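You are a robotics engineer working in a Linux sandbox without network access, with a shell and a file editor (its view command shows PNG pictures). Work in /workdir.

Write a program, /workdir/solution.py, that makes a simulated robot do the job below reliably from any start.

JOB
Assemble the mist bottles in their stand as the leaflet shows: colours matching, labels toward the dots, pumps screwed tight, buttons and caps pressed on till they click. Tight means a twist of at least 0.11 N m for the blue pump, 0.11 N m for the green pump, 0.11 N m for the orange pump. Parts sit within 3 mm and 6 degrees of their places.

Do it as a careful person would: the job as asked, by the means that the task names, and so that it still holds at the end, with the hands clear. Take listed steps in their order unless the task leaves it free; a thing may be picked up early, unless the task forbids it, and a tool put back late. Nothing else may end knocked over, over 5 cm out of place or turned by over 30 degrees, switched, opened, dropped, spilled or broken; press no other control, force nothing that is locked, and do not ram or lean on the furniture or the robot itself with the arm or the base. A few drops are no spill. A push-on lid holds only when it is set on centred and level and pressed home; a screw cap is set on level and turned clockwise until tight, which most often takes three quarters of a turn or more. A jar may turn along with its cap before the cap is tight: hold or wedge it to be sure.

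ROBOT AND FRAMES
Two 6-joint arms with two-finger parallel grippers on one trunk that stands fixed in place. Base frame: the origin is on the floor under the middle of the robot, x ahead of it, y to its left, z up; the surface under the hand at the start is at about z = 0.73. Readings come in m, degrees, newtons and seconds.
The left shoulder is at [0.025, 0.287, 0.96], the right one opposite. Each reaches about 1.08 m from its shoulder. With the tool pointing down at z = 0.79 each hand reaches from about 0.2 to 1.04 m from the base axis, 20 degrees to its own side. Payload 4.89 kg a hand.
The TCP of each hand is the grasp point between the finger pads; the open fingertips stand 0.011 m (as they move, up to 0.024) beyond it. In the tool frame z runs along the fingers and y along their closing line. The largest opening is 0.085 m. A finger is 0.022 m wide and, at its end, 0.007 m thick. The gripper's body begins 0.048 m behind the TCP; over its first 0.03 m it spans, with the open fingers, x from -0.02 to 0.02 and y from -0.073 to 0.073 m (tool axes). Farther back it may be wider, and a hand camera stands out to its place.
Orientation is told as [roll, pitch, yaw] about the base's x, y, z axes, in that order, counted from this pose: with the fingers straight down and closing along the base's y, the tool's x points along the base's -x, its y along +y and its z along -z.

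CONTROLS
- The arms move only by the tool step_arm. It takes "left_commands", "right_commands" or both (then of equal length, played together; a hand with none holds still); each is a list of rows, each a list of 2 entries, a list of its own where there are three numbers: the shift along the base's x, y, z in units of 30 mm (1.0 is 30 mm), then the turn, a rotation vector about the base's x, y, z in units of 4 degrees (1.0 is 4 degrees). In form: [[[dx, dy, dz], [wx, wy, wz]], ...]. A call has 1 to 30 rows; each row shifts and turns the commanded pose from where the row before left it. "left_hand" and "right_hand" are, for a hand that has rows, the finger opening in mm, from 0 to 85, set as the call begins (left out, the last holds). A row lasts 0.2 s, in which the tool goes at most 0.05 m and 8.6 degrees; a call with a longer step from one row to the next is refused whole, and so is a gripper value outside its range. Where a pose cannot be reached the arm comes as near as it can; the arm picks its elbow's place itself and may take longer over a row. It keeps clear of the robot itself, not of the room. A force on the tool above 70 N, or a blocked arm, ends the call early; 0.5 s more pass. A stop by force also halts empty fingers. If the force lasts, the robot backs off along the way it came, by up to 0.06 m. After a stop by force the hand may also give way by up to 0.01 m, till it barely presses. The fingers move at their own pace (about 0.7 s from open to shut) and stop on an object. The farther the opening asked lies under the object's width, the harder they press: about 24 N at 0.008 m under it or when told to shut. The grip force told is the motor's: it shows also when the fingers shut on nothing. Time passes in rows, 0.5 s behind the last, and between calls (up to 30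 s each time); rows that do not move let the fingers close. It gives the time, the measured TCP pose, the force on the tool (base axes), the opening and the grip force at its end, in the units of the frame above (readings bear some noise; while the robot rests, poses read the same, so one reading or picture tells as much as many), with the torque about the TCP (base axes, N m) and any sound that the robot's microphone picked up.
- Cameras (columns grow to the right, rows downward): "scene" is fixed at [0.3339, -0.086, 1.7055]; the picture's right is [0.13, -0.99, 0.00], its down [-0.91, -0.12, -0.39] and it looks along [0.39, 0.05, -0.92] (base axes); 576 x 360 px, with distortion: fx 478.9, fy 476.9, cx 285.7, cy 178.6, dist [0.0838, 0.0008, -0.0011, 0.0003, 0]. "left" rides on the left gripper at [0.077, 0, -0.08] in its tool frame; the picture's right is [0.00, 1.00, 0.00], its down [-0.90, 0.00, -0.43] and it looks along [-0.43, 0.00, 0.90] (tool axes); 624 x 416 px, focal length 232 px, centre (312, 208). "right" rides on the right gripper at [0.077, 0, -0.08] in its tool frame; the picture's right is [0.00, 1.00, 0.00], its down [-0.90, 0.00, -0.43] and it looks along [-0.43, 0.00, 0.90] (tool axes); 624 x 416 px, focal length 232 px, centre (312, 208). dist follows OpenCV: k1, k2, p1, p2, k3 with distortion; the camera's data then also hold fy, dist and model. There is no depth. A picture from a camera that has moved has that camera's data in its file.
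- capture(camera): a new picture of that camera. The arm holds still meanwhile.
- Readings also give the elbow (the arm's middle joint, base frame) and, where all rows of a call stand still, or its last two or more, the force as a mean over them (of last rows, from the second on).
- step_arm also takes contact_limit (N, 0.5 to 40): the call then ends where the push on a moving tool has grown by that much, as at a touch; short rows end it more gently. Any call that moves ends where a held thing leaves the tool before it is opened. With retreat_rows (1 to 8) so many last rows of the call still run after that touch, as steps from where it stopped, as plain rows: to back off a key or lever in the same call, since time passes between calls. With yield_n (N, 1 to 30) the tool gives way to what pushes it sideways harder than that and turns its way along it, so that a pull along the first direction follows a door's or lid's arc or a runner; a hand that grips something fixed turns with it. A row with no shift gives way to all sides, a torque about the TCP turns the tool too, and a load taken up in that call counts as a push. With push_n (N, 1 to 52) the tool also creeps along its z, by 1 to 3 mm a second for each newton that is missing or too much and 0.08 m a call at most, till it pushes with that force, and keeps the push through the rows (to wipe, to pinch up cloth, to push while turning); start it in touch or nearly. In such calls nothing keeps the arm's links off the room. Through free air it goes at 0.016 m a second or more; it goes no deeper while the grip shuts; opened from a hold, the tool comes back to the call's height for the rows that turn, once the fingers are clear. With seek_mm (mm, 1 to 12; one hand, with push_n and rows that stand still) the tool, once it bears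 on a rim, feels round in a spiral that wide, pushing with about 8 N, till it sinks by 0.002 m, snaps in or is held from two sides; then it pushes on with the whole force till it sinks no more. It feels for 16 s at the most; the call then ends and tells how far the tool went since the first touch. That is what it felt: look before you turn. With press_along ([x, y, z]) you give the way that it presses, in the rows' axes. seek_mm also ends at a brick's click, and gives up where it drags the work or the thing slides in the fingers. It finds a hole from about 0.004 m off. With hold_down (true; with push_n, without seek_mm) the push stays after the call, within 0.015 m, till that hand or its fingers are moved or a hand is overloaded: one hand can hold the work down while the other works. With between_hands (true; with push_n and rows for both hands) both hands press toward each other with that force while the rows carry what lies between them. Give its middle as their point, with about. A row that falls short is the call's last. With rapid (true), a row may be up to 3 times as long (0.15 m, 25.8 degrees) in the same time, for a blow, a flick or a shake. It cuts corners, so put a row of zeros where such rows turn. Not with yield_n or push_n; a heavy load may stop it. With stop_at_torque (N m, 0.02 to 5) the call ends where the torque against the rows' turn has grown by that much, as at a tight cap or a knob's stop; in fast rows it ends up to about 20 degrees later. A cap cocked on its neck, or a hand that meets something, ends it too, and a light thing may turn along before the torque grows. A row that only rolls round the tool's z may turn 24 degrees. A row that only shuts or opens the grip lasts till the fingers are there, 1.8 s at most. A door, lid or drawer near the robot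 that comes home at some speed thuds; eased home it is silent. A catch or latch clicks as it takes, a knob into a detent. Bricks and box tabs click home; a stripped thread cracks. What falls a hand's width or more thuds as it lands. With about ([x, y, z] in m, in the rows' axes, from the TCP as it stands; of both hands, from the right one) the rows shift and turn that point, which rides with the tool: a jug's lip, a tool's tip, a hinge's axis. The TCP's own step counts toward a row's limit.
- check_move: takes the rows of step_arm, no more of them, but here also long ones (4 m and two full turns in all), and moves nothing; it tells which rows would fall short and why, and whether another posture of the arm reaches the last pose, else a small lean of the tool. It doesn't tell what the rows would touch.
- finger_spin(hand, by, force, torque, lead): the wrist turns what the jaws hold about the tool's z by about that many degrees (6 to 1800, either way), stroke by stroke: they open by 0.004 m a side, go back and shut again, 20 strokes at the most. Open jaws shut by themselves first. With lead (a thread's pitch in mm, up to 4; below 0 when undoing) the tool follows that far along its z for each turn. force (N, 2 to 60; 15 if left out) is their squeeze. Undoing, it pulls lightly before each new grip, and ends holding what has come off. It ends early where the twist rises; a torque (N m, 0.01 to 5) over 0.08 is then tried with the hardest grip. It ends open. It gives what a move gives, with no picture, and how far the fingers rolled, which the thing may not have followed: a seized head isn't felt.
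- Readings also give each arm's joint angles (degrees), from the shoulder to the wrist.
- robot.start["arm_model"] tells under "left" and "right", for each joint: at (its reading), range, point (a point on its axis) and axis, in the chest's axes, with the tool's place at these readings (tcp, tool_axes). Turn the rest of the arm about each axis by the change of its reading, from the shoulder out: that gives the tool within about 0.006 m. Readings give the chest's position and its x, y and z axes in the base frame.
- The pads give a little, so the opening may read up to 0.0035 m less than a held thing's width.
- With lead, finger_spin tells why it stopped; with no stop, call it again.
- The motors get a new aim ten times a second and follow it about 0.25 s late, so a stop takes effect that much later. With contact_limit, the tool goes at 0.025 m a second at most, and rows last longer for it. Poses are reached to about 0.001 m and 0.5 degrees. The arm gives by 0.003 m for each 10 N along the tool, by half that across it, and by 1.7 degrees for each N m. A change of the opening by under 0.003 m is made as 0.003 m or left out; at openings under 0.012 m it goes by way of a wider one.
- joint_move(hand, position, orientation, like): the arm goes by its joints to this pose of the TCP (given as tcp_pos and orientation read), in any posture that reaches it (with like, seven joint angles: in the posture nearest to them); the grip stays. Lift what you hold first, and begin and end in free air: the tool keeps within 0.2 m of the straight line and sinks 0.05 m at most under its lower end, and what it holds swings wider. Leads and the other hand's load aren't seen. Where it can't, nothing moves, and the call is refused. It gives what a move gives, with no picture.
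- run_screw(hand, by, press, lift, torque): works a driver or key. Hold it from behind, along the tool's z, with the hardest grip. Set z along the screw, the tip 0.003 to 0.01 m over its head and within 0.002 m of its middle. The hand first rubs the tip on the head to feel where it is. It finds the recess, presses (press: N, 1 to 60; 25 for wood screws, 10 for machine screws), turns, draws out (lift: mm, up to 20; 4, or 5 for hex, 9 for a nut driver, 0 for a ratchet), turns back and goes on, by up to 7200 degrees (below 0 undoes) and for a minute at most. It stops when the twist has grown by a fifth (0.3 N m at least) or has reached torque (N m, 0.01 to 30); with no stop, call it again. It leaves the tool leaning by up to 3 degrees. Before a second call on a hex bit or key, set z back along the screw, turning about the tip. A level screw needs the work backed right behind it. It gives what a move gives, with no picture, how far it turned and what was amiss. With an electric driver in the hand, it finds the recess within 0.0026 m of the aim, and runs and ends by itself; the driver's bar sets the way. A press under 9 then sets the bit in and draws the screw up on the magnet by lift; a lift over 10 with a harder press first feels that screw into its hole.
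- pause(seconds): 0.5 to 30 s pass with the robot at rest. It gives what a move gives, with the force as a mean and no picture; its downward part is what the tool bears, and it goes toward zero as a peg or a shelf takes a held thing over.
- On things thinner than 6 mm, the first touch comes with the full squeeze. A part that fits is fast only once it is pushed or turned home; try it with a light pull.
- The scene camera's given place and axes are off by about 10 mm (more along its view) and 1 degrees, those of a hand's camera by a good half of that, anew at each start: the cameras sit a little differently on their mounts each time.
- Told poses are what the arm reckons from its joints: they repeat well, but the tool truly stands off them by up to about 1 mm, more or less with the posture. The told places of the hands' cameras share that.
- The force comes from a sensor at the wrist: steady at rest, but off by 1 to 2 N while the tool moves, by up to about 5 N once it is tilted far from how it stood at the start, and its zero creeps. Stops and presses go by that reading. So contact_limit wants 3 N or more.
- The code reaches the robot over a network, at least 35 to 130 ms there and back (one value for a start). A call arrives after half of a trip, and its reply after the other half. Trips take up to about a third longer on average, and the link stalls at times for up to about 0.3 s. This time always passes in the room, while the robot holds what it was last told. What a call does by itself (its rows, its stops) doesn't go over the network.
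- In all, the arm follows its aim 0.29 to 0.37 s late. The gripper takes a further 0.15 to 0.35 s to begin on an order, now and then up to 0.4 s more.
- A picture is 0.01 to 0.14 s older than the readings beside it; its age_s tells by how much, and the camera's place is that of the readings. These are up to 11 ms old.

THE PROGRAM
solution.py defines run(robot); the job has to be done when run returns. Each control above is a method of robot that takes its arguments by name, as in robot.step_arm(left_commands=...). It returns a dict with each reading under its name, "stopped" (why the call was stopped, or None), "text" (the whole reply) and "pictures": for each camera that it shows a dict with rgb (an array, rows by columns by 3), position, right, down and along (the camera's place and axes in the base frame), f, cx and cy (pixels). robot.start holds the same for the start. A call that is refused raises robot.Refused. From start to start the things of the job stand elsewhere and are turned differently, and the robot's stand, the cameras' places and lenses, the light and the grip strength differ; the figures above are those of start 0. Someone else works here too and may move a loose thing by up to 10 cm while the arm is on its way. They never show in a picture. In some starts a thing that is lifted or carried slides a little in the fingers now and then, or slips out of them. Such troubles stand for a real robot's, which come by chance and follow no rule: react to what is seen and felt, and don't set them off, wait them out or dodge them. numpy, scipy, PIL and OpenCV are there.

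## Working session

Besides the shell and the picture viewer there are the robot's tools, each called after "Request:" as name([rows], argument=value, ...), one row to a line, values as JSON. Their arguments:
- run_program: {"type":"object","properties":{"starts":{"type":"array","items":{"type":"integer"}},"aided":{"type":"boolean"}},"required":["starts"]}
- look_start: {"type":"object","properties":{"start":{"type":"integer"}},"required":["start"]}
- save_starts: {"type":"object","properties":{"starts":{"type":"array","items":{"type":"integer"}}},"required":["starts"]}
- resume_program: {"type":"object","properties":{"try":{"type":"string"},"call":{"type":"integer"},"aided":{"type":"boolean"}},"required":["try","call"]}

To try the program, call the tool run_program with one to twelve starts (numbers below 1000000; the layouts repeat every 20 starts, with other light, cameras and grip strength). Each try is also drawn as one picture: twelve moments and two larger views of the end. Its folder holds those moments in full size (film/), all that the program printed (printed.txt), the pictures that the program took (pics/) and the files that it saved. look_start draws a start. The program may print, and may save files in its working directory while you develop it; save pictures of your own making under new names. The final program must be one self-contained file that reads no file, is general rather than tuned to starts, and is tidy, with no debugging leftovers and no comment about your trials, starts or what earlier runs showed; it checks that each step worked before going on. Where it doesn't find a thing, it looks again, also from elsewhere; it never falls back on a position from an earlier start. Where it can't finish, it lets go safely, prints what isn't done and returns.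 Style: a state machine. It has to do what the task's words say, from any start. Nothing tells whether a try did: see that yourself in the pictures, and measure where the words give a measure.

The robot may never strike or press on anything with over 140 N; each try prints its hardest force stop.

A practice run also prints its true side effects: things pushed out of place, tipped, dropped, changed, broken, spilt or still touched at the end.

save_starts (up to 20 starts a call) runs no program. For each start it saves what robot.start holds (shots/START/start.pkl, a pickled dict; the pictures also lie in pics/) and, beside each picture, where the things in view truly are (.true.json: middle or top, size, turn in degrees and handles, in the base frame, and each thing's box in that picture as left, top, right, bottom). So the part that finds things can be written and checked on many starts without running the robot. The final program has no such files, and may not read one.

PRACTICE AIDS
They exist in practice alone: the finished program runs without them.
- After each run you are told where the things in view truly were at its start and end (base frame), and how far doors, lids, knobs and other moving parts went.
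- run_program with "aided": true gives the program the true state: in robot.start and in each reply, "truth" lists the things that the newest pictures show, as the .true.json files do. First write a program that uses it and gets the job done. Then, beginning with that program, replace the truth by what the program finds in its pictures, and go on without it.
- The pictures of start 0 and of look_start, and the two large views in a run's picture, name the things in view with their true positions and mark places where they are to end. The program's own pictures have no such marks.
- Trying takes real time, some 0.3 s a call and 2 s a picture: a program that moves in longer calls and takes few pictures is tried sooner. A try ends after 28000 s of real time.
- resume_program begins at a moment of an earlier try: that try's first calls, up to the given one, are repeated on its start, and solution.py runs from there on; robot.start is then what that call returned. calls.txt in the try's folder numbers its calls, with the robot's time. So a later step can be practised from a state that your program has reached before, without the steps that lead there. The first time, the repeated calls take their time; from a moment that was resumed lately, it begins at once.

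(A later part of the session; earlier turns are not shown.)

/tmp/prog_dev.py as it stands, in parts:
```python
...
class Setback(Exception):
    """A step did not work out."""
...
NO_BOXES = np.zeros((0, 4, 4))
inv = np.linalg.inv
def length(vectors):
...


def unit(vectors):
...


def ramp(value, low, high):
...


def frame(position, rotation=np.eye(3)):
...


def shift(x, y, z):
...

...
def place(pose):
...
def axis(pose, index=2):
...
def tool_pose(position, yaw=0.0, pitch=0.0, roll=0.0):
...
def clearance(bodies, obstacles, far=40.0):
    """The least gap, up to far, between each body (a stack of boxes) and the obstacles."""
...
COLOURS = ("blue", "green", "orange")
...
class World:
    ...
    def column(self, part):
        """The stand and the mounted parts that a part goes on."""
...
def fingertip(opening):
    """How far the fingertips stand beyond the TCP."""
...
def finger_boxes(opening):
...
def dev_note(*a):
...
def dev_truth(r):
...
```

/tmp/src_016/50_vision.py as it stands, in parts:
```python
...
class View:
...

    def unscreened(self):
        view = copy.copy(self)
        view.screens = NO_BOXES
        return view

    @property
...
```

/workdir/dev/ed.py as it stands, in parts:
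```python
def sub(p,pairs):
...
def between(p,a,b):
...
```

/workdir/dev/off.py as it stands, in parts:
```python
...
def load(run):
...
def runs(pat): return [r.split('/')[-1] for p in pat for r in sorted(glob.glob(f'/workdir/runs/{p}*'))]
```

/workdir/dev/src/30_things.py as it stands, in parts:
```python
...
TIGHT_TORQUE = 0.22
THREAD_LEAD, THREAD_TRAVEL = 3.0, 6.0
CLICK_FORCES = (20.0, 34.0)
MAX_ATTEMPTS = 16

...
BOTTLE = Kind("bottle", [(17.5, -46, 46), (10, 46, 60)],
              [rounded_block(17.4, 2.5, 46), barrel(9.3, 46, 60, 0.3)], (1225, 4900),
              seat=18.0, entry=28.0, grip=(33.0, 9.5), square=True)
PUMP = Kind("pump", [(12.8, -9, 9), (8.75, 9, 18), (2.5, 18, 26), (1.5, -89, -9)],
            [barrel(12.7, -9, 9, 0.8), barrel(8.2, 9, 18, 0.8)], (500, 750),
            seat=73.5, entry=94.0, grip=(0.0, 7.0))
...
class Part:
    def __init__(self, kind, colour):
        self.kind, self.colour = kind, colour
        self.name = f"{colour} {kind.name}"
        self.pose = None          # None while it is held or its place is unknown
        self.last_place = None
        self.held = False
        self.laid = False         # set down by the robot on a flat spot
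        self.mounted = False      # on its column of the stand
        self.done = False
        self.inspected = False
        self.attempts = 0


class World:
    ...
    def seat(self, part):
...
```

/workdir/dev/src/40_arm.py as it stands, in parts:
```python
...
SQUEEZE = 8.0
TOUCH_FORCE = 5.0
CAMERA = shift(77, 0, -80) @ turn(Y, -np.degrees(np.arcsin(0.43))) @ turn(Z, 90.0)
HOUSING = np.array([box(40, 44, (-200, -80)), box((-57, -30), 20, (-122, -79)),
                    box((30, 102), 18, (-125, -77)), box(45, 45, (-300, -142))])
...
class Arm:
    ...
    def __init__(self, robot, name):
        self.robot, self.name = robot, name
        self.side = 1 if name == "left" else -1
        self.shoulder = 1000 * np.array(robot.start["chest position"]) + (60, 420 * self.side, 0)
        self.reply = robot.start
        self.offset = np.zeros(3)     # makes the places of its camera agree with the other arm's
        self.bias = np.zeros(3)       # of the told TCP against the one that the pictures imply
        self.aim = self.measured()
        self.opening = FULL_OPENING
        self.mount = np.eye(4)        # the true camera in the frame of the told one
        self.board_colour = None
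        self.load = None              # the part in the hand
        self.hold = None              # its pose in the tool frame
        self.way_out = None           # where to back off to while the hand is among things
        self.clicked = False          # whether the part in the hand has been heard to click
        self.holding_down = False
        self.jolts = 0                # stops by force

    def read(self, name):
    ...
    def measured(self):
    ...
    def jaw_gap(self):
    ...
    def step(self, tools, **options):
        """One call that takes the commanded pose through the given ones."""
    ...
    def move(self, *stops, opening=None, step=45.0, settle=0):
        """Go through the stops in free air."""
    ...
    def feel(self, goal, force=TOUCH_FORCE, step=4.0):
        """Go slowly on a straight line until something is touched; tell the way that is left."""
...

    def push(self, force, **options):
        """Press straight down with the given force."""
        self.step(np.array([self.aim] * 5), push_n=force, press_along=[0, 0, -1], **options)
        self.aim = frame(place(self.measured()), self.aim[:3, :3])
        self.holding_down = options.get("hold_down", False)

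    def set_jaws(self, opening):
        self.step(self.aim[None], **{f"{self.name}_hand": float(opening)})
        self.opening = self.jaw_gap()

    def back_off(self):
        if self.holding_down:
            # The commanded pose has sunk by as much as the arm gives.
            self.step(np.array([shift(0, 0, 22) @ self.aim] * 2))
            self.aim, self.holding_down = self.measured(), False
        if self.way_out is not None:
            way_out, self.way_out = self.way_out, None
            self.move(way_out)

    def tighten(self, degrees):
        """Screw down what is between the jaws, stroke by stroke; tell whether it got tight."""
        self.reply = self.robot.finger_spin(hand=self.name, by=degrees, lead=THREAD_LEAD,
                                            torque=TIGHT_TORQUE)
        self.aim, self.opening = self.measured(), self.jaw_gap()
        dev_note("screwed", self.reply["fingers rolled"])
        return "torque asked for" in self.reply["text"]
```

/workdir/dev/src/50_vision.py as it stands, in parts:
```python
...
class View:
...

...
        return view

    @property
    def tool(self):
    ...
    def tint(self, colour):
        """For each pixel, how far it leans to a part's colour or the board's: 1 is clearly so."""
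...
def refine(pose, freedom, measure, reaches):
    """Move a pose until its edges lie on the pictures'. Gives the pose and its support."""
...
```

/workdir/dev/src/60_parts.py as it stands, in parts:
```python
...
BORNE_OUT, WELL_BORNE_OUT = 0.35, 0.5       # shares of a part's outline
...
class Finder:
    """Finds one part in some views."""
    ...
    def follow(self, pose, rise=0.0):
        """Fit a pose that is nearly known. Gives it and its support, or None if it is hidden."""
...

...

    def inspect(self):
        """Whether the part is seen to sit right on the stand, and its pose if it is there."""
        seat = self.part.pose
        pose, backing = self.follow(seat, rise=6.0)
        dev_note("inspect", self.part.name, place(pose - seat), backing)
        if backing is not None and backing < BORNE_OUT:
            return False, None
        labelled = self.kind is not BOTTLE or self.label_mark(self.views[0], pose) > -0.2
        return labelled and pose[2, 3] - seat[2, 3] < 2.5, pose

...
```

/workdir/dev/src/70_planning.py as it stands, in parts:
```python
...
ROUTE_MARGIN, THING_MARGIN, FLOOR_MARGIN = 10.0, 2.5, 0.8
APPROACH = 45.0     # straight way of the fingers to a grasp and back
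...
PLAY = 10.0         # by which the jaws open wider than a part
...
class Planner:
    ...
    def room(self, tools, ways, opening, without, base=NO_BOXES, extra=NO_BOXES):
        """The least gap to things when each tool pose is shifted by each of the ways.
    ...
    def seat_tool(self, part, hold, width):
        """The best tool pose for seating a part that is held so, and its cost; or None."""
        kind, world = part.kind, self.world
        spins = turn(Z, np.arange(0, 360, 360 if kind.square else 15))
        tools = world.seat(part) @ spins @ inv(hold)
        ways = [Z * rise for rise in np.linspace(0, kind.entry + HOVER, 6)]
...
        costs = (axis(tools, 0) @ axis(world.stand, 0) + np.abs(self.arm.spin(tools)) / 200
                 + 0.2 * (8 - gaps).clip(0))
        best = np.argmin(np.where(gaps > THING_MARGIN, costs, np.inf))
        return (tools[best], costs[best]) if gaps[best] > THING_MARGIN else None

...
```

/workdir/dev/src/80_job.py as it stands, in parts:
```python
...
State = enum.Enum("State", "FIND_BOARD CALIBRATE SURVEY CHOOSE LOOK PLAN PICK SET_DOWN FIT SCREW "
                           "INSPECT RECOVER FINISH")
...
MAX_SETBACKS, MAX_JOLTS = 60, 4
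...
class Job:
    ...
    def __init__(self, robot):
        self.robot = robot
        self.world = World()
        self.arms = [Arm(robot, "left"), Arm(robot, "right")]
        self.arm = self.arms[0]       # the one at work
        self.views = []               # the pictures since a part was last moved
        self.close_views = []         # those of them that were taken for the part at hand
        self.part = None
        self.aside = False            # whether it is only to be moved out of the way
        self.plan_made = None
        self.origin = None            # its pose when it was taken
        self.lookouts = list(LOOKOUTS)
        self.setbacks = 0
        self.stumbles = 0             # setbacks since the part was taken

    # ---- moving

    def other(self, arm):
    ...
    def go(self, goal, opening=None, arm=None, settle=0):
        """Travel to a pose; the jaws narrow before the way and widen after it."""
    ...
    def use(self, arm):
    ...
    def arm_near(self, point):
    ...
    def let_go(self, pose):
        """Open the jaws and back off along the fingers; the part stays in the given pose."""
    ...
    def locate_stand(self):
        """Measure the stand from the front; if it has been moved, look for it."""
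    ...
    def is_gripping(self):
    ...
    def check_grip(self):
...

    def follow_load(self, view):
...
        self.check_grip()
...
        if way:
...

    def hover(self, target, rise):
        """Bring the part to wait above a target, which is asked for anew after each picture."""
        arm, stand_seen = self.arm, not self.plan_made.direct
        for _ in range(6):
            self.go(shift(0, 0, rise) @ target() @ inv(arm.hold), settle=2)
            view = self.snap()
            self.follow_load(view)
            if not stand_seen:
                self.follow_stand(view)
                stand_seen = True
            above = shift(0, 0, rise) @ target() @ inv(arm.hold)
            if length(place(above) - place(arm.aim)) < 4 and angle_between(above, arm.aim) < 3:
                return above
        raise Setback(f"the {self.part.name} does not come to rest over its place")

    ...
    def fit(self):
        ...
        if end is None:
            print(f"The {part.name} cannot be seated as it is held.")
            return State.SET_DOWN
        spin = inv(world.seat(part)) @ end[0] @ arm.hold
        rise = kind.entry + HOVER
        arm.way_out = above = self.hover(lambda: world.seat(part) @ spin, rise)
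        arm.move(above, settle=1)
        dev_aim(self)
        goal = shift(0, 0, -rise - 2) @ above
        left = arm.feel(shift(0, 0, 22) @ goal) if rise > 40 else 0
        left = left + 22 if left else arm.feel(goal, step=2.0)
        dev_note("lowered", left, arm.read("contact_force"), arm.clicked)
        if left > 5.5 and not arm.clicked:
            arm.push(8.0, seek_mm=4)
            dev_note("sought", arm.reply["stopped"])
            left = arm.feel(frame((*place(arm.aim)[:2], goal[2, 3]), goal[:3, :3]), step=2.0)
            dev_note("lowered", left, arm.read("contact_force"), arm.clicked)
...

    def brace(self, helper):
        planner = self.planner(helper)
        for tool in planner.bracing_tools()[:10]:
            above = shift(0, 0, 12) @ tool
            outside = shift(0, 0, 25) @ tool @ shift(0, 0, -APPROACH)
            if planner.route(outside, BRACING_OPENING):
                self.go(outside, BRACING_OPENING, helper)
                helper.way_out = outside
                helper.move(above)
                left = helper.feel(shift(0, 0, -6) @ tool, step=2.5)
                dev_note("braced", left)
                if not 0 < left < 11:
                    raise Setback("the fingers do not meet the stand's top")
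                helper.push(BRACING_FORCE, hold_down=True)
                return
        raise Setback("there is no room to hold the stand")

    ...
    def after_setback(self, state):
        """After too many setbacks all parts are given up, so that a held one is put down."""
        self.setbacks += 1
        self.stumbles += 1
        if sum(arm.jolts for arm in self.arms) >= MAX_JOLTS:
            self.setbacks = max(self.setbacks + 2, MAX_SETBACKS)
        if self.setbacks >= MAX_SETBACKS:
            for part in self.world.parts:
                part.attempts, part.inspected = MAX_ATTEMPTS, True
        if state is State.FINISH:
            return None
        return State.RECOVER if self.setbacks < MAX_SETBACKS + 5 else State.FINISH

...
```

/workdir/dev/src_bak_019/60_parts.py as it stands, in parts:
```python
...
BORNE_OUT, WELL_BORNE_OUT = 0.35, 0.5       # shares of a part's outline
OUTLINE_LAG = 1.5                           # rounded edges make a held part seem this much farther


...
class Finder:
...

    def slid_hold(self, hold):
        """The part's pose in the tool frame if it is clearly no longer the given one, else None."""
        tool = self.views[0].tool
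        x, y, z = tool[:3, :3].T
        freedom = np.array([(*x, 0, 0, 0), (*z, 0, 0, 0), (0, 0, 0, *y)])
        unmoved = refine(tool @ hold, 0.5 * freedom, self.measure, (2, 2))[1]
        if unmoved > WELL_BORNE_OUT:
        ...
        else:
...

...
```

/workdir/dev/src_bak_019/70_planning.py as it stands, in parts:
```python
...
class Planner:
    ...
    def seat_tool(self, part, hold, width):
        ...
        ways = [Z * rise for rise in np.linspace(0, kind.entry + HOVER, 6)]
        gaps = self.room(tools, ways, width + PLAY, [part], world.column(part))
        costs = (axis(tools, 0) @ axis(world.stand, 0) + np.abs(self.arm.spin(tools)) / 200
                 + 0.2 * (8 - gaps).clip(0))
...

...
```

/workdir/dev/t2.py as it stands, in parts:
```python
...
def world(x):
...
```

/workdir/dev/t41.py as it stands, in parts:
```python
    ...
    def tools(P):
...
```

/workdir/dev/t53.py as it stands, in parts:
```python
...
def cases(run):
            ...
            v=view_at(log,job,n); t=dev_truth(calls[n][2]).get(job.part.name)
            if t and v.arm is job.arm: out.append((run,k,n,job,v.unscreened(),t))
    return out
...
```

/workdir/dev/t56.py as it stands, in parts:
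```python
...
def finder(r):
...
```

```bash
cd /workdir/dev; cp -r src src_bak_019; python - <<'EOF'
from ed import *
sub('src/50_vision.py',[('''    def unscreened(self):
        view = copy.copy(self)
        view.screens = NO_BOXES
        return view
''','''    def of_load(self, colour):
        """The view for finding a held part, which is not screened and may lie in deep shade."""
        view, level = copy.copy(self), self.tone.max(-1) + 0.1
        shade = ramp(np.median(level) / level, 1.4, 2.2)
        view.screens, view.maps = NO_BOXES, {colour: np.maximum(self.tint(colour), shade)}
        return view
''')])
old=between('src/60_parts.py','    def slid_hold','    def inspect')
sub('src/60_parts.py',[(old,'''    def slide(self, pose, down):
        """How far a held part has clearly slid along a way from the pose that it should have."""
        closing = axis(self.views[0].tool, 1)
        freedom = np.zeros((4, 6))
        freedom[:3, :3] = 1.5 * down, 0.5 * np.cross(down, closing), 0.5 * closing
        freedom[3, 3:] = closing
        fits = [refine(frame(way * down) @ pose, freedom, self.measure, (4, 2))
                for way in range(-9, 22, 3)]
        fits = [(backing, place(found - pose) @ down) for found, backing in fits]
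        unmoved = max([backing for backing, way in fits if abs(way) < 2.2], default=0.0)
        backing, way = max(fits)
        dev_note("load", unmoved, backing, way)
        return way if backing > max(unmoved + 0.1, 0.25) else 0.0

'''),('''OUTLINE_LAG = 1.5                           # rounded edges make a held part seem this much farther
''','')])
old=between('src/80_job.py','    def follow_load','    def hover')
sub('src/80_job.py',[(old,'''    def follow_load(self, view):
        """Notice whether the part has slid in the fingers, along its weight as it was carried."""
        self.check_grip()
        part, pose = self.part, view.tool @ self.arm.hold
        down = -unit(pose[:3, :3] @ self.origin[2, :3] + Z)
        way = Finder(self.world, part, [view.of_load(part.colour)]).slide(pose, down)
        if way:
            print(f"The {part.name} has slid in the fingers.")
            dev_note("slid", way)
            self.arm.hold = inv(view.tool) @ frame(way * down) @ pose

''')])
sub('src/70_planning.py',[('''        gaps = self.room(tools, ways, width + PLAY, [part], world.column(part))
''','''        column = world.column(part)
        gaps = self.room(tools, ways, width + PLAY, [part], column)
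        ledges = column[length(axis(column, 0)) > kind.radius]
        gaps[clearance(tools[:, None] @ finger_boxes(width), ledges, 2.0) < FLOOR_MARGIN] = -1.0
''')])
EOF
sed -i 's/View(arm,dict(r\[.png.\],rgb=cv2.imdecode(r\[.png.\]\[.rgb.\],1)),NO_BOXES).unscreened()/View(arm,dict(r["png"],rgb=cv2.imdecode(r["png"]["rgb"],1)),NO_BOXES).of_load(r["colour"])/; s/v.unscreened()/v.of_load(p.colour)/' t56.py
cat > t61.py <<'EOF'
from t56 import *
rows=pickle.load(open('/tmp/loads.pkl','rb'))
def one(r):
    f=finder(r); tool=f.views[0].tool; d=unit(tool[:3,:3]@r['down0']-Z)
    return f.slide(tool@r['hold'],d),(tool[:3,:3]@r['slide'])@d,r['run'],r['n'],r['name'],r['state']
sel=[r for r in rows if length(r['slide'])<20]
R=mp.Pool(2).map(one,sel); print(len(R))
for r in R:
    if r[0] or abs(r[1])>2.5: print('%.1f %.1f'%r[:2],*r[2:], '<<<' if abs(r[0]-r[1])>3 else '')
EOF
time python t61.py
```

```text
828
5.2 4.8 014_start2 45 green bottle FIT 
4.0 1.2 014_start4 422 green cap SET_DOWN 
4.3 2.8 014_start9 417 green cap SET_DOWN 
4.3 3.9 016_start18 64 orange bottle FIT 
-4.0 -4.2 016_start3 225 blue button FIT 
17.3 15.2 016_start3 441 blue cap FIT 
5.6 4.3 016_start6 81 green bottle FIT 
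6.9 5.6 016_start8 62 green bottle FIT 
-2.3 -2.9 016_start8 272 orange cap FIT 
8.9 9.4 017_start23 118 orange bottle FIT 
4.3 4.0 018_start23 90 orange bottle FIT 
5.8 3.2 018_start23 134 blue bottle SET_DOWN 
4.3 4.1 018_start29 122 blue bottle FIT 
0.0 -3.0 019_start33 284 green cap SET_DOWN 
8.4 6.5 019_start35 79 green bottle FIT 
3.4 3.7 019_start35 131 green bottle FIT 
-2.8 -3.8 019_start35 179 green pump FIT 
-4.5 -4.9 019_start38 237 green button FIT 
8.0 8.2 019_start42 63 blue bottle FIT 
5.1 4.8 019_start44 63 orange bottle SET_DOWN 
5.2 5.0 019_start44 65 orange bottle SET_DOWN 
3.1 1.2 019_start44 83 orange bottle FIT 
3.2 2.1 019_start44 244 green button FIT 
real	1m42.073s
user	3m10.188s
sys	0m8.280s
```

```bash
cd /workdir/runs; grep -c "did not arrive" 01[3-9]*/notes.txt | grep -v ':0'; grep -c "no free way" 01[3-9]*/notes.txt | grep -v ':0'; grep -c "passed its limit" 01[3-9]*/notes.txt | grep -v ':0'; grep screwed 01[3-9]*/notes.txt | awk '$NF<695 || $NF>760'; cd ../dev; cat res.py; cat pc.py
```

```text
017_start13/notes.txt:3
017_start15/notes.txt:2
017_start20/notes.txt:3
017_start24/notes.txt:1
017_start26/notes.txt:3
019_start10/notes.txt:6
019_start34/notes.txt:2
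019_start36/notes.txt:2
019_start37/notes.txt:1
019_start38/notes.txt:10
014_start4/notes.txt:1
016_start11/notes.txt:3
017_start23/notes.txt:13
017_start24/notes.txt:9
016_start3/notes.txt:44
017_start24/notes.txt:2
019_start10/notes.txt:2
019_start34/notes.txt:2
014_start2/notes.txt:    [117] screwed 707.0 True
014_start2/notes.txt:    [143] screwed 717.0 True
014_start2/notes.txt:    [169] screwed 732.0 True
014_start4/notes.txt:    [151] screwed 730.0 True
014_start4/notes.txt:    [177] screwed 730.0 True
014_start4/notes.txt:    [203] screwed 715.0 True
014_start7/notes.txt:    [307] screwed 725.0 True
014_start7/notes.txt:    [333] screwed 720.0 True
014_start9/notes.txt:    [133] screwed 746.0 True
014_start9/notes.txt:    [159] screwed 731.0 True
014_start9/notes.txt:    [185] screwed 721.0 True
016_start1/notes.txt:    [110] screwed 731.0 True
016_start1/notes.txt:    [140] screwed 706.0 True
016_start1/notes.txt:    [167] screwed 721.0 True
016_start10/notes.txt:    [112] screwed 707.0 True
016_start10/notes.txt:    [138] screwed 702.0 True
016_start10/notes.txt:    [164] screwed 733.0 True
016_start11/notes.txt:    [110] screwed 727.0 True
016_start11/notes.txt:    [136] screwed 722.0 True
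016_start12/notes.txt:    [110] screwed 812.0 True
016_start12/notes.txt:    [137] screwed 719.0 True
016_start12/notes.txt:    [164] screwed 729.0 True
016_start16/notes.txt:    [115] screwed 709.0 True
016_start16/notes.txt:    [141] screwed 719.0 True
016_start16/notes.txt:    [167] screwed 734.0 True
016_start18/notes.txt:    [112] screwed 706.0 True
016_start18/notes.txt:    [142] screwed 731.0 True
016_start18/notes.txt:    [168] screwed 721.0 True
016_start19/notes.txt:    [131] screwed 722.0 True
016_start19/notes.txt:    [157] screwed 732.0 True
016_start19/notes.txt:    [187] screwed 722.0 True
016_start3/notes.txt:    [113] screwed 707.0 True
016_start3/notes.txt:    [143] screwed 732.0 True
016_start3/notes.txt:    [169] screwed 722.0 True
016_start5/notes.txt:    [129] screwed 706.0 True
016_start5/notes.txt:    [155] screwed 731.0 True
016_start5/notes.txt:    [182] screwed 722.0 True
016_start6/notes.txt:    [130] screwed 704.0 True
016_start6/notes.txt:    [157] screwed 720.0 True
016_start6/notes.txt:    [184] screwed 735.0 True
016_start7/notes.txt:    [114] screwed 730.0 True
016_start7/notes.txt:    [140] screwed 737.0 True
016_start7/notes.txt:    [166] screwed 720.0 True
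016_start8/notes.txt:    [116] screwed 718.0 True
016_start8/notes.txt:    [146] screwed 718.0 True
016_start8/notes.txt:    [172] screwed 708.0 True
017_start13/notes.txt:    [162] screwed 719.0 True
017_start13/notes.txt:    [189] screwed 718.0 True
017_start13/notes.txt:    [233] screwed 709.0 True
017_start14/notes.txt:    [148] screwed 709.0 True
017_start14/notes.txt:    [174] screwed 724.0 True
017_start14/notes.txt:    [201] screwed 719.0 True
017_start15/notes.txt:    [134] screwed 721.0 True
017_start15/notes.txt:    [177] screwed 711.0 True
017_start17/notes.txt:    [131] screwed 711.0 True
017_start17/notes.txt:    [158] screwed 705.0 True
017_start17/notes.txt:    [201] screwed 726.0 True
017_start20/notes.txt:    [144] screwed 724.0 True
017_start20/notes.txt:    [171] screwed 714.0 True
017_start20/notes.txt:    [216] screwed 729.0 True
017_start21/notes.txt:    [149] screwed 731.0 True
017_start21/notes.txt:    [175] screwed 721.0 True
017_start21/notes.txt:    [201] screwed 711.0 True
017_start22/notes.txt:    [148] screwed 720.0 True
017_start22/notes.txt:    [174] screwed 735.0 True
017_start22/notes.txt:    [200] screwed 720.0 True
017_start23/notes.txt:    [157] screwed 708.0 True
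017_start23/notes.txt:    [183] screwed 721.0 True
017_start24/notes.txt:    [224] screwed 707.0 True
017_start26/notes.txt:    [145] screwed 729.0 True
017_start26/notes.txt:    [188] screwed 735.0 True
017_start26/notes.txt:    [215] screwed 710.0 True
017_start31/notes.txt:    [127] screwed 730.0 True
017_start31/notes.txt:    [175] screwed 720.0 True
017_start31/notes.txt:    [233] screwed 745.0 True
018_start13/notes.txt:    [180] screwed 712.0 True
018_start13/notes.txt:    [207] screwed 718.0 True
018_start13/notes.txt:    [251] screwed 719.0 True
018_start15/notes.txt:    [174] screwed 721.0 True
018_start15/notes.txt:    [231] screwed 711.0 True
018_start15/notes.txt:    [283] screwed 736.0 True
018_start20/notes.txt:    [133] screwed 729.0 True
018_start20/notes.txt:    [160] screwed 714.0 True
018_start20/notes.txt:    [204] screwed 724.0 True
018_start23/notes.txt:    [186] screwed 703.0 True
018_start23/notes.txt:    [213] screwed 703.0 True
018_start23/notes.txt:    [257] screwed 708.0 True
018_start24/notes.txt:    [189] screwed 707.0 True
018_start24/notes.txt:    [216] screwed 702.0 True
018_start24/notes.txt:    [292] screwed 717.0 True
018_start25/notes.txt:    [153] screwed 704.0 True
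018_start25/notes.txt:    [268] screwed 715.0 True
018_start25/notes.txt:    [284] screwed 712.0 True
018_start26/notes.txt:    [154] screwed 735.0 True
018_start26/notes.txt:    [197] screwed 714.0 True
018_start26/notes.txt:    [229] screwed 735.0 True
018_start27/notes.txt:    [131] screwed 704.0 True
018_start27/notes.txt:    [158] screwed 709.0 True
018_start27/notes.txt:    [202] screwed 704.0 True
018_start28/notes.txt:    [125] screwed 715.0 True
018_start28/notes.txt:    [152] screwed 709.0 True
018_start28/notes.txt:    [223] screwed 720.0 True
018_start29/notes.txt:    [209] screwed 736.0 True
018_start29/notes.txt:    [236] screwed 710.0 True
018_start29/notes.txt:    [312] screwed 718.0 True
018_start30/notes.txt:    [159] screwed 719.0 True
018_start30/notes.txt:    [186] screwed 709.0 True
018_start30/notes.txt:    [238] screwed 725.0 True
018_start32/notes.txt:    [134] screwed 737.0 True
018_start32/notes.txt:    [162] screwed 731.0 True
018_start32/notes.txt:    [207] screwed 715.0 True
019_start33/notes.txt:    [124] screwed 783.0
019_start35/notes.txt:    [188] screwed 434.0
019_start35/notes.txt:    [216] screwed 871.0
019_start38/notes.txt:    [174] screwed 1020.0
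019_start38/notes.txt:    [175] screwed 7.0
019_start42/notes.txt:    [168] screwed 0.0
019_start42/notes.txt:    [169] screwed 360.0
019_start42/notes.txt:    [185] screwed 353.0
# res.py RUN CALL [mode] [STATE]: build solution.py that resumes from the state snapshot at that call
from off import *
import base64,subprocess
log=load(sys.argv[1]);n=int(sys.argv[2]);mode=sys.argv[3] if len(sys.argv)>3 else 'dev'
s=[s for s in log[1] if s[2]==n][-1];snap=s[3];snap['job']['views']=snap['job']['views'][-1:]
pics={v[1]:(None,None,{'pictures':log[0][v[1]][2]['pictures']}) for v in snap['job']['views']+snap['job']['close_views'] if v[1] and v[1]<len(log[0])}
subprocess.run([sys.executable,'build.py',mode])
state=sys.argv[4] if len(sys.argv)>4 else s[1]
open('/workdir/solution.py','a').write('\nDEV["resume"]=%r\n'%base64.b64encode(pickle.dumps((snap,pics,state))))
print(state,n)
# pc.py RUN a b : print calls
from off import *
log=load(sys.argv[1]);calls=log[0]
for n in range(int(sys.argv[2]),min(int(sys.argv[3])+1,len(calls))):
    name,kw,d=calls[n];o={k:v for k,v in kw.items() if 'commands' not in k}
    a='left' if 'left_commands' in kw or kw.get('hand')=='left' or kw.get('camera')=='left' else 'right'
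    rows=np.array(kw.get(a+'_commands',np.zeros((0,2,3))))
    print(n,name[:7],a[0],len(rows),(30*rows[:,0].sum(0)).round(1),o,'->',*([(1000*np.array(d[a+'_tcp_pos'])).round(1),np.array(d[a+'_orientation']),np.array(d[a+'_contact_force']),d[a+'_opening']] if a+'_tcp_pos' in d else []),str(d.get('stopped') or '')[:70],d.get('heard') or '')
    for p in sys.argv[4:]:
        t=dev_truth(d).get(p)
        if t: print('         ',p,1000*np.array(t['centre']),t['yaw'],t['tilt'])
```

```bash
cd /workdir/dev; python pc.py 019_start42 162 186 "blue pump" 2>&1| cut -c1-200 | head -60; awk -F'[][]' '$2>=150 && $2<=190' ../runs/019_start42/notes.txt | cut -c1-170; python pc.py 019_start38 173 175 | cut -c1-220; python - <<'EOF'
from off import *
for run,ns in (('019_start42',(168,169,185)),('019_start38',(174,175))):
    log=load(run)
    for n in ns: print(run,n,log[0][n][2]['text'][:330].replace('\n',' | '))
EOF
```

```text
162 step_ar r 11 [  0.   0. -22.] {'contact_limit': 5.0} -> [575.   11.4 873.5] [-0.2  0.2 15.1] [0.2 0.1 3.9] 0.0257  
          blue pump [575.  11. 826.] -75.0 0
163 step_ar l 13 [  86.4 -531.9 -178.6] {} -> [484.9 -81.2 852.1] [  0.4 -54.8   0. ] [ 1.2  4.  -0.6] 0.0205  
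          blue pump [575.  11. 826.] -75.0 0
164 step_ar l 2 [ 36.9   0.  -38.8] {} -> [522.  -81.3 813.4] [  0.1 -54.7   0.1] [ 1.2  3.7 -0.3] 0.0205  
          blue pump [575.  11. 826.] -75.0 0
165 step_ar l 8 [  0.   0. -18.] {'contact_limit': 5.0} -> [521.7 -81.  800.6] [  0.1 -54.8   0.1] [ 1.5  4.  -0.5] 0.0205 stopped in row 8 (left hand): the force on the tool changed by as much 
          blue pump [575.  11. 826.] -75.0 0
166 step_ar l 3 [ 0.  0. -6.] {'contact_limit': 5.0} -> [521.7 -81.  800.6] [  0.1 -54.8   0.1] [1.7 4.1 0.1] 0.0205 stopped in row 3 (left hand): the force on the tool changed by as much 
          blue pump [575.  11. 826.] -75.0 0
167 step_ar l 5 [0. 0. 0.] {'push_n': 32.0, 'press_along': [0, 0, -1], 'hold_down': True} -> [521.3 -81.5 800.1] [ -0.2 -56.3   0.9] [ 0.7  5.5 30.7] 0.0213  
          blue pump [575.  11. 826.] -75.0 0
168 finger_ r 0 [0. 0. 0.] {'hand': 'right', 'by': 1080, 'lead': 3.0, 'torque': 0.22} -> [574.7  11.8 873.6] [-0.3  0.1 15.1] [0.4 0.5 0.1] 0.0257 the grip shut on nothing 
          blue pump [575.  11. 826.] -75.0 0
169 finger_ r 0 [0. 0. 0.] {'hand': 'right', 'by': 360, 'lead': 3.0, 'torque': 0.22} -> [574.8  11.2 871.6] [ 0.   0.4 14.9] [0.2 0.8 0.1] 0.0389  
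          blue pump [575.  11. 823.] -75.0 0
170 step_ar r 1 [0. 0. 0.] {} -> [574.8  11.2 871.6] [ 0.   0.4 14.9] [0.3 0.4 0.1] 0.0389  
          blue pump [575.  11. 823.] -75.0 0
171 step_ar r 1 [0. 0. 0.] {'right_hand': 38.9} -> [574.8  11.2 871.6] [ 0.   0.4 14.9] [-0.1  0.6  0.1] 0.0389  
          blue pump [575.  11. 823.] -75.0 0
172 step_ar r 3 [  0.2   0.3 108.2] {} -> [576.   11.5 978.8] [ 0.   0.4 14.9] [0.1 0.5 0. ] 0.0389  
          blue pump [575.  11. 823.] -75.0 0
173 step_ar l 2 [ 0.  0. 22.] {} -> [522.1 -81.2 807.6] [  0.1 -54.6   0. ] [ 1.5  3.9 -1.1] 0.02  
          blue pump [575.  11. 823.] -75.0 0
174 step_ar l 2 [-35.5  -0.1  43.9] {} -> [487.  -81.4 850.7] [ -0.5 -55.    0.4] [ 1.6  4.  -1.6] 0.02  
          blue pump [575.  11. 823.] -75.0 0
175 step_ar l 13 [-86.4 531.9 178.6] {} -> [ 400.3  450.2 1029.2] [-0.1 -0.4  0.1] [-0.9  0.  -1. ] 0.02  
          blue pump [575.  11. 823.] -75.0 0
176 step_ar r 7 [ -57.1  -32.1 -108.8] {} -> [519.2 -20.4 869.9] [-28.  -24.8  29.9] [ 1.5 -0.6 -1.5] 0.0389  
          blue pump [575.  11. 823.] -75.0 0
177 capture r 0 [0. 0. 0.] {'camera': 'right'} ->  
          blue pump [575.  11. 823.] -75.0 0
178 step_ar r 12 [55.9 31.5 49.4] {'right_hand': 35.6} -> [574.6  11.  919.4] [0.  0.  0.1] [0.4 0.4 0.5] 0.0356  
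          blue pump [575.  11. 823.] -75.0 0
179 step_ar r 12 [  0.   0. -45.] {'contact_limit': 5.0} -> [574.9  11.6 873.6] [ 0.  -0.1  0.1] [0.1 0.8 0.5] 0.0356  
          blue pump [575.  11. 823.] -75.0 0
180 step_ar l 13 [  87.1 -531.9 -178.6] {} -> [487.3 -81.3 851.4] [  0.2 -55.    0. ] [ 1.6  4.4 -1.3] 0.02  
          blue pump [575.  11. 823.] -75.0 0
181 step_ar l 2 [ 36.9  -0.  -38.8] {} -> [525.  -81.5 812.4] [  0.  -55.1   0.1] [ 1.4  3.8 -0.6] 0.02  
          blue pump [575.  11. 823.] -75.0 0
182 step_ar l 8 [  0.   0. -18.] {'contact_limit': 5.0} -> [525.1 -81.2 800.5] [  0.  -55.2   0.1] [2.3 4.5 0.3] 0.02 stopped in row 8 (left hand): the force on the tool changed by as much 
          blue pump [575.  11. 823.] -75.0 0
183 step_ar l 3 [ 0.   0.  -5.9] {'contact_limit': 5.0} -> [525.1 -81.2 800.5] [  0.  -55.2   0.1] [2.  3.8 0. ] 0.02 stopped in row 3 (left hand): the force on the tool changed by as much 
          blue pump [575.  11. 823.] -75.0 0
184 step_ar l 5 [0. 0. 0.] {'push_n': 32.0, 'press_along': [0, 0, -1], 'hold_down': True} -> [524.4 -81.6 800.1] [ -0.3 -56.8   0.5] [ 1.6  8.1 31.5] 0.0205  
          blue pump [575.  11. 823.] -75.0 0
185 finger_ r 0 [0. 0. 0.] {'hand': 'right', 'by': 1080, 'lead': 3.0, 'torque': 0.22} -> [574.3  10.2 873.6] [ 0.2 -0.2 42. ] [0.5 0.8 0.3] 0.0375 the twist at the wrist rose to the torque asked for 
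          blue pump [575.  11. 820.] -75.0 0
186 step_ar r 1 [0. 0. 0.] {'right_hand': 35.6} -> [574.8  10.6 873.2] [ 0.2 -0.2 42. ] [-0.1  0.9  0.4] 0.0348  
          blue pump [575.  11. 820.] -75.0 0
    [150] look [ 700.46 -330.31  838.45] 0.0 0.83 inf
[150] t=453 real=582 cpu=54 PLAN blue pump right
[150] t=453 real=582 cpu=54 PICK blue pump right
    [152] before [ 0.06 -0.33  0.  ] 0.0 0.85
[157] t=465 real=590 cpu=54 FIT blue pump right
    [159] load 0.6 0.62 [ 0.42 -0.   -0.59]
    [159] stand [ 0.14 -0.32 -0.12] 0.85
    [160] TRUE aim error [-1. -1.] z err 0.48 tilt 0 yaw -75.0 -90.0 stand err [-0.02  0.17 -0.48]
    [162] lowered 0.0 [0.2 0.1 3.9] False
[162] t=478 real=602 cpu=55 SCREW blue pump right
    [166] braced 5.96
    [168] call finger_spin None the grip shut on nothing
    [168] screwed 0.0
    [169] screwed 360.0
    [169] SETBACK the blue pump does not get tight
[169] t=524 real=662 cpu=58 RECOVER blue pump right
[174] t=531 real=669 cpu=58 CHOOSE blue pump right
[174] t=531 real=669 cpu=58 SCREW blue pump right
    [177] located [ 0.73 -0.07 -0.  ] -0.01 0.85
    [183] braced 5.86
    [185] call finger_spin None the twist at the wrist rose to the torque asked for
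    [185] screwed 353.0
[189] t=598 real=745 cpu=61 CHOOSE blue pump right
[189] t=598 real=745 cpu=61 INSPECT blue pump right
173 step_ar l 5 [0. 0. 0.] {'push_n': 32.0, 'press_along': [0, 0, -1], 'hold_down': True} -> [522.5  -0.4 800.3] [ -0.2 -56.3   0.3] [-1.6 -0.7 31.1] 0.0203  
174 finger_ r 0 [0. 0. 0.] {'hand': 'right', 'by': 1080, 'lead': 3.0, 'torque': 0.22} -> [575.6  -0.7 874.2] [   0.3   -0.5 -119.6] [-0.2 -0.4  0.8] 0.0384  
175 finger_ r 0 [0. 0. 0.] {'hand': 'right', 'by': 360, 'lead': 3.0, 'torque': 0.22} -> [575.8  -1.  874.9] [-0.2  0.  41.6] [-0.2 -0.5  0.6] 0.0392 the twist at the wrist rose to the torque asked for 
019_start42 168 time: 494.4 | left_tcp_pos: [0.5212, -0.0817, 0.8002] | left_orientation: [-0.2, -56.3, 0.7] | left_contact_force: [-0.4, 6.7, 32.6] | left_mean force: [0.46, 5.89, 31.09] | left_still pressing with: 32 | left_torque: [-0.17, -0.36, -0.33] | left_opening: 0.0184 | left_grasp_force: 7.7 | left_joint angles: [49.0, 51.0, 0.0, 106.7, 201.9, 129.2, 3
019_start42 169 time: 523.9 | left_tcp_pos: [0.5213, -0.0818, 0.8002] | left_orientation: [-0.3, -56.3, 0.8] | left_contact_force: [-0.3, 6.5, 32.2] | left_mean force: [-0.31, 6.77, 32.29] | left_still pressing with: 32 | left_torque: [-0.18, -0.42, -0.38] | left_opening: 0.0184 | left_grasp_force: 7.7 | left_joint angles: [49.0, 51.1, 0.0, 106.7, 202.0, 129.2, 
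019_start42 185 time: 593.6 | left_tcp_pos: [0.5244, -0.0819, 0.8001] | left_orientation: [-0.3, -56.8, 0.6] | left_contact_force: [1.7, 6.3, 31.7] | left_mean force: [1.91, 6.25, 31.71] | left_still pressing with: 32 | left_torque: [-0.07, -0.46, -0.44] | left_opening: 0.0205 | left_grasp_force: 1.4 | left_joint angles: [48.8, 51.5, 0.0, 106.4, 202.9, 129.2, 32
019_start38 174 time: 562.2 | left_tcp_pos: [0.5227, -0.0015, 0.8003] | left_orientation: [-0.4, -56.3, 0.5] | left_contact_force: [-0.7, -1.4, 31.4] | left_mean force: [-0.72, -1.41, 31.23] | left_still pressing with: 32 | left_torque: [0.22, -0.27, 0.25] | left_opening: 0.0208 | left_grasp_force: 0.3 | left_joint angles: [42.5, 48.6, 0.0, 117.9, 214.4, 124.2, 
019_start38 175 time: 584.0 | left_tcp_pos: [0.5228, -0.0015, 0.8003] | left_orientation: [-0.4, -56.3, 0.5] | left_contact_force: [-0.3, -1.2, 31.0] | left_mean force: [-0.51, -1.33, 31.18] | left_still pressing with: 32 | left_torque: [0.2, -0.31, 0.19] | left_opening: 0.0208 | left_grasp_force: 1.1 | left_joint angles: [42.5, 48.6, 0.0, 117.9, 214.4, 124.2, 2
```

```bash
cd /workdir/dev; python - <<'EOF'
from off import *
for run in runs(['019']):
    calls=load(run)[0]
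    for n,(name,kw,d) in enumerate(calls):
        if name=='finger_spin':
            a=kw['hand']; m=max(k for k in range(n) if a+'_tcp_pos' in calls[k][2])
            print(run,n,'z %.1f -> %.1f'%(1000*calls[m][2][a+'_tcp_pos'][2],1000*d[a+'_tcp_pos'][2]),d['fingers rolled'],d[a+'_opening'],[dev_truth(d)[c+' pump']['centre'][2] for c in COLOURS if c+' pump' in dev_truth(d)])
print(fingertip(25.6),fingertip(35.6))
EOF
```

```text
019_start10 114 z 875.8 -> 870.7 733.0 0.0383 [0.807, 0.82, 0.807]
019_start10 142 z 874.7 -> 869.3 717.0 0.038 [0.807, 0.82, 0.82]
019_start10 169 z 874.0 -> 870.3 733.0 0.0383 [0.82, 0.82, 0.82]
019_start11 113 z 874.1 -> 869.7 701.0 0.0384 [0.807, 0.82, 0.807]
019_start11 141 z 874.4 -> 871.2 726.0 0.0384 [0.807, 0.82, 0.82]
019_start11 168 z 874.6 -> 869.3 722.0 0.0384 [0.82, 0.82, 0.82]
019_start3 116 z 874.4 -> 869.3 707.0 0.0384 [0.807, 0.82, 0.807]
019_start3 143 z 874.9 -> 869.2 706.0 0.0384 [0.807, 0.82, 0.82]
019_start3 170 z 873.6 -> 868.3 722.0 0.0381 [0.82, 0.82, 0.82]
019_start33 124 z 872.2 -> 867.5 783.0 0.0383 [0.807, 0.82, 0.807]
019_start33 151 z 873.9 -> 869.9 729.0 0.0383 [0.807, 0.82, 0.82]
019_start33 179 z 874.0 -> 870.2 726.0 0.0383 [0.82, 0.82, 0.82]
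019_start34 118 z 872.9 -> 868.7 710.0 0.0385 [0.807, 0.82, 0.807]
019_start34 146 z 873.6 -> 869.2 711.0 0.0385 [0.807, 0.82, 0.82]
019_start34 173 z 872.7 -> 869.0 726.0 0.038 [0.82, 0.82, 0.82]
019_start35 188 z 869.7 -> 865.3 434.0 0.0376 [0.807, 0.822, 0.807]
019_start35 216 z 881.5 -> 876.0 871.0 0.0384 [0.807, 0.822, 0.82]
019_start35 246 z 873.7 -> 869.0 733.0 0.0384 [0.82, 0.822, 0.82]
019_start36 118 z 873.5 -> 868.8 730.0 0.0384 [0.807, 0.82, 0.807]
019_start36 145 z 873.9 -> 868.8 728.0 0.0384 [0.807, 0.82, 0.82]
019_start36 172 z 873.7 -> 870.5 725.0 0.0388 [0.82, 0.82, 0.82]
019_start37 117 z 874.0 -> 869.7 749.0 0.0384 [0.807, 0.82, 0.807]
019_start37 144 z 872.9 -> 869.3 729.0 0.0389 [0.807, 0.82, 0.82]
019_start37 171 z 874.6 -> 870.2 745.0 0.0384 [0.82, 0.82, 0.82]
019_start38 132 z 874.0 -> 869.7 708.0 0.0384 [0.807, 0.833, 0.82]
019_start38 159 z 873.9 -> 868.4 724.0 0.0384 [0.82, 0.833, 0.82]
019_start38 174 z 879.3 -> 874.2 1020.0 0.0384 [0.82, 0.82, 0.82]
019_start38 175 z 874.2 -> 874.9 7.0 0.0392 [0.82, 0.82, 0.82]
019_start42 114 z 874.0 -> 869.0 733.0 0.0389 [0.807, 0.82, 0.807]
019_start42 141 z 874.5 -> 870.6 717.0 0.0389 [0.807, 0.82, 0.82]
019_start42 168 z 873.6 -> 873.6 0.0 0.0257 [0.826, 0.82, 0.82]
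019_start42 169 z 873.6 -> 871.6 360.0 0.0389 [0.823, 0.82, 0.82]
019_start42 185 z 874.0 -> 873.6 353.0 0.0375 [0.82, 0.82, 0.82]
019_start44 151 z 873.9 -> 867.8 744.0 0.038 [0.807, 0.82, 0.807]
019_start44 178 z 873.6 -> 869.9 726.0 0.0384 [0.807, 0.82, 0.82]
019_start44 205 z 873.8 -> 869.6 717.0 0.0388 [0.82, 0.82, 0.82]
24.24134920428461 23.374507645142472
```

```bash
cd /workdir/dev; python - <<'EOF'
from ed import *
# ---- arm
old=between('src/40_arm.py','    def push(self','    def set_jaws')
sub('src/40_arm.py',[(old,'''    def push(self, force, **options):
        """Press straight down with the given force."""
        self.step(np.array([self.aim] * 5), push_n=force, press_along=[0, 0, -1], **options)
        self.aim, self.sunk = frame(place(self.measured()), self.aim[:3, :3]), GIVE * force

''')])
old=between('src/40_arm.py','    def back_off(self',None)
sub('src/40_arm.py',[(old,'''    def back_off(self):
        """End a push, and leave the things that the hand is among."""
        if self.sunk:
            self.step(np.array([shift(0, 0, self.sunk + 6) @ self.aim] * 2))
            self.aim, self.sunk = self.measured(), 0.0
        if self.way_out is not None:
            self.move(self.way_out)
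            self.way_out = None

    def screw(self, degrees, torque):
        """Turn what is between the jaws along its thread; tell how far, and whether it is tight."""
        self.reply = self.robot.finger_spin(hand=self.name, by=degrees, torque=torque,
                                            lead=THREAD_LEAD if degrees > 0 else -THREAD_LEAD)
        self.aim, self.opening = self.measured(), self.jaw_gap()
        dev_note("screwed", self.reply["fingers rolled"])
        return abs(self.reply["fingers rolled"]), "torque asked for" in self.reply["text"]


'''),('''        self.holding_down = False
''','''        self.sunk = 0.0               # how far a push has left the commanded pose under the tool
'''),('''TOUCH_FORCE = 5.0
''','''TOUCH_FORCE = 5.0
GIVE = 0.47                   # for each newton of a push
''')])
sub('src/30_things.py',[('''THREAD_LEAD, THREAD_TRAVEL = 3.0, 6.0
''','''THREAD_LEAD, THREAD_TRAVEL = 3.0, 6.0
THREAD_TURN = 360 * THREAD_TRAVEL / THREAD_LEAD
'''),('''        self.done = False
''','''        self.turned = 0.0         # how far the fingers have screwed it on
        self.done = False
''')])
# ---- job
old=between('src/80_job.py','        goal = shift(0, 0, -rise - 2) @ above','    def brace(self')
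sub('src/80_job.py',[(old,'''        if not self.lower(shift(0, 0, -rise - 2) @ above):
            self.plan_made = self.plan_made._replace(direct=kind is PUMP and not self.stumbles)
            raise Setback(f"the {part.name} does not go on")
        return self.leave_seated()

    def lower(self, goal):
        """Feel the way down to the seat; tell whether the part has got there."""
        arm, kind = self.arm, self.part.kind
        # A bottle that stops well inside its pocket stands on the bottom, and has only slid.
        home = kind.entry / 2 if kind is BOTTLE else 5.5
        left = arm.feel(shift(0, 0, 22) @ goal) if kind.entry > 28 else 0
        left = left + 22 if left else arm.feel(goal, step=2.0)
        dev_note("lowered", left, arm.read("contact_force"), arm.clicked)
        if left > home and not arm.clicked:
            arm.push(8.0, seek_mm=4)
            dev_note("sought", arm.reply["stopped"])
            left = arm.feel(frame((*place(arm.aim)[:2], goal[2, 3]), goal[:3, :3]), step=2.0)
            dev_note("lowered", left, arm.read("contact_force"), arm.clicked)
        for force in CLICK_FORCES if kind.bore and left <= home else ():
            if not arm.clicked:
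                arm.push(force)
        return arm.clicked or not kind.bore and left <= home and self.is_gripping()

    def leave_seated(self):
        part = self.part
        part.mounted, part.turned, part.done = True, 0.0, part.kind is not PUMP
        self.let_go(self.world.seat(part))
        return State.CHOOSE if part.done else State.SCREW

    def screw(self):
        """One hand holds the stand down while the other turns the pump until it is tight."""
        world, part = self.world, self.part
        part.attempts += 1
        self.reach_for_pump()
        arm, helper, again = self.arm, self.other(self.arm), part.turned > 0
        self.brace(helper)
        if again:
            arm.screw(-180, 2 * TIGHT_TORQUE)       # it may have gone on askew
        for _ in range(3):
            turned, tight = arm.screw(1.5 * THREAD_TURN, TIGHT_TORQUE)
            part.turned += turned
            if tight:
                break
        else:
            raise Setback(f"the {part.name} does not get tight")
        if part.turned < 0.85 * THREAD_TURN and not again:
            raise Setback(f"the {part.name} gets tight too soon")
        part.done = True
        part.pose = world.seat(part)
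        arm.set_jaws(2 * PUMP.radius + PLAY)
        arm.way_out = arm.aim @ shift(0, 0, -APPROACH)
        arm.back_off()
        helper.back_off()
        self.views = []
        return State.CHOOSE

    def reach_for_pump(self):
        """Put the open fingers round a pump that sits loose on its bottle."""
        world, part, width = self.world, self.part, 2 * PUMP.radius
        self.use(self.arm_near(place(part.pose)))
        arm = self.arm
        self.locate_stand()
        pose, backing = Finder(world, part, self.views[-1:]).follow(part.pose, rise=6.0)
        dev_note("on bottle", place(pose - part.pose), backing)
        if backing is not None and backing < BORNE_OUT:
            part.mounted = False
            raise Setback(f"the {part.name} is not on its bottle")
        rise = pose[2, 3] - part.pose[2, 3]
        reach = fingertip(width) - PUMP.grip[1] + 0.5 + rise * (abs(rise) > 2)
        goal = world.seat(part) @ tool_pose(Z * reach)
        self.go(goal @ shift(0, 0, -APPROACH), width + PLAY, settle=1)
        arm.way_out = arm.aim
        if arm.feel(goal) > 2.5:
            raise Setback(f"the fingers met something on their way to the {part.name}")

'''),
('''        if sum(arm.jolts for arm in self.arms) >= MAX_JOLTS:
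''','''        self.stuck = self.stuck + 1 if state is State.RECOVER else 0
        for arm in self.arms if self.stuck > 2 else ():
            arm.way_out = None
        if sum(arm.jolts for arm in self.arms) >= MAX_JOLTS:
'''),
('''        self.stumbles = 0             # setbacks since the part was taken
''','''        self.stumbles = 0             # setbacks since the part was taken
        self.stuck = 0                # recoveries in a row that have failed
''')])
EOF
grep -n "holding_down\|tighten" src/*
```

```text
(no output)
```

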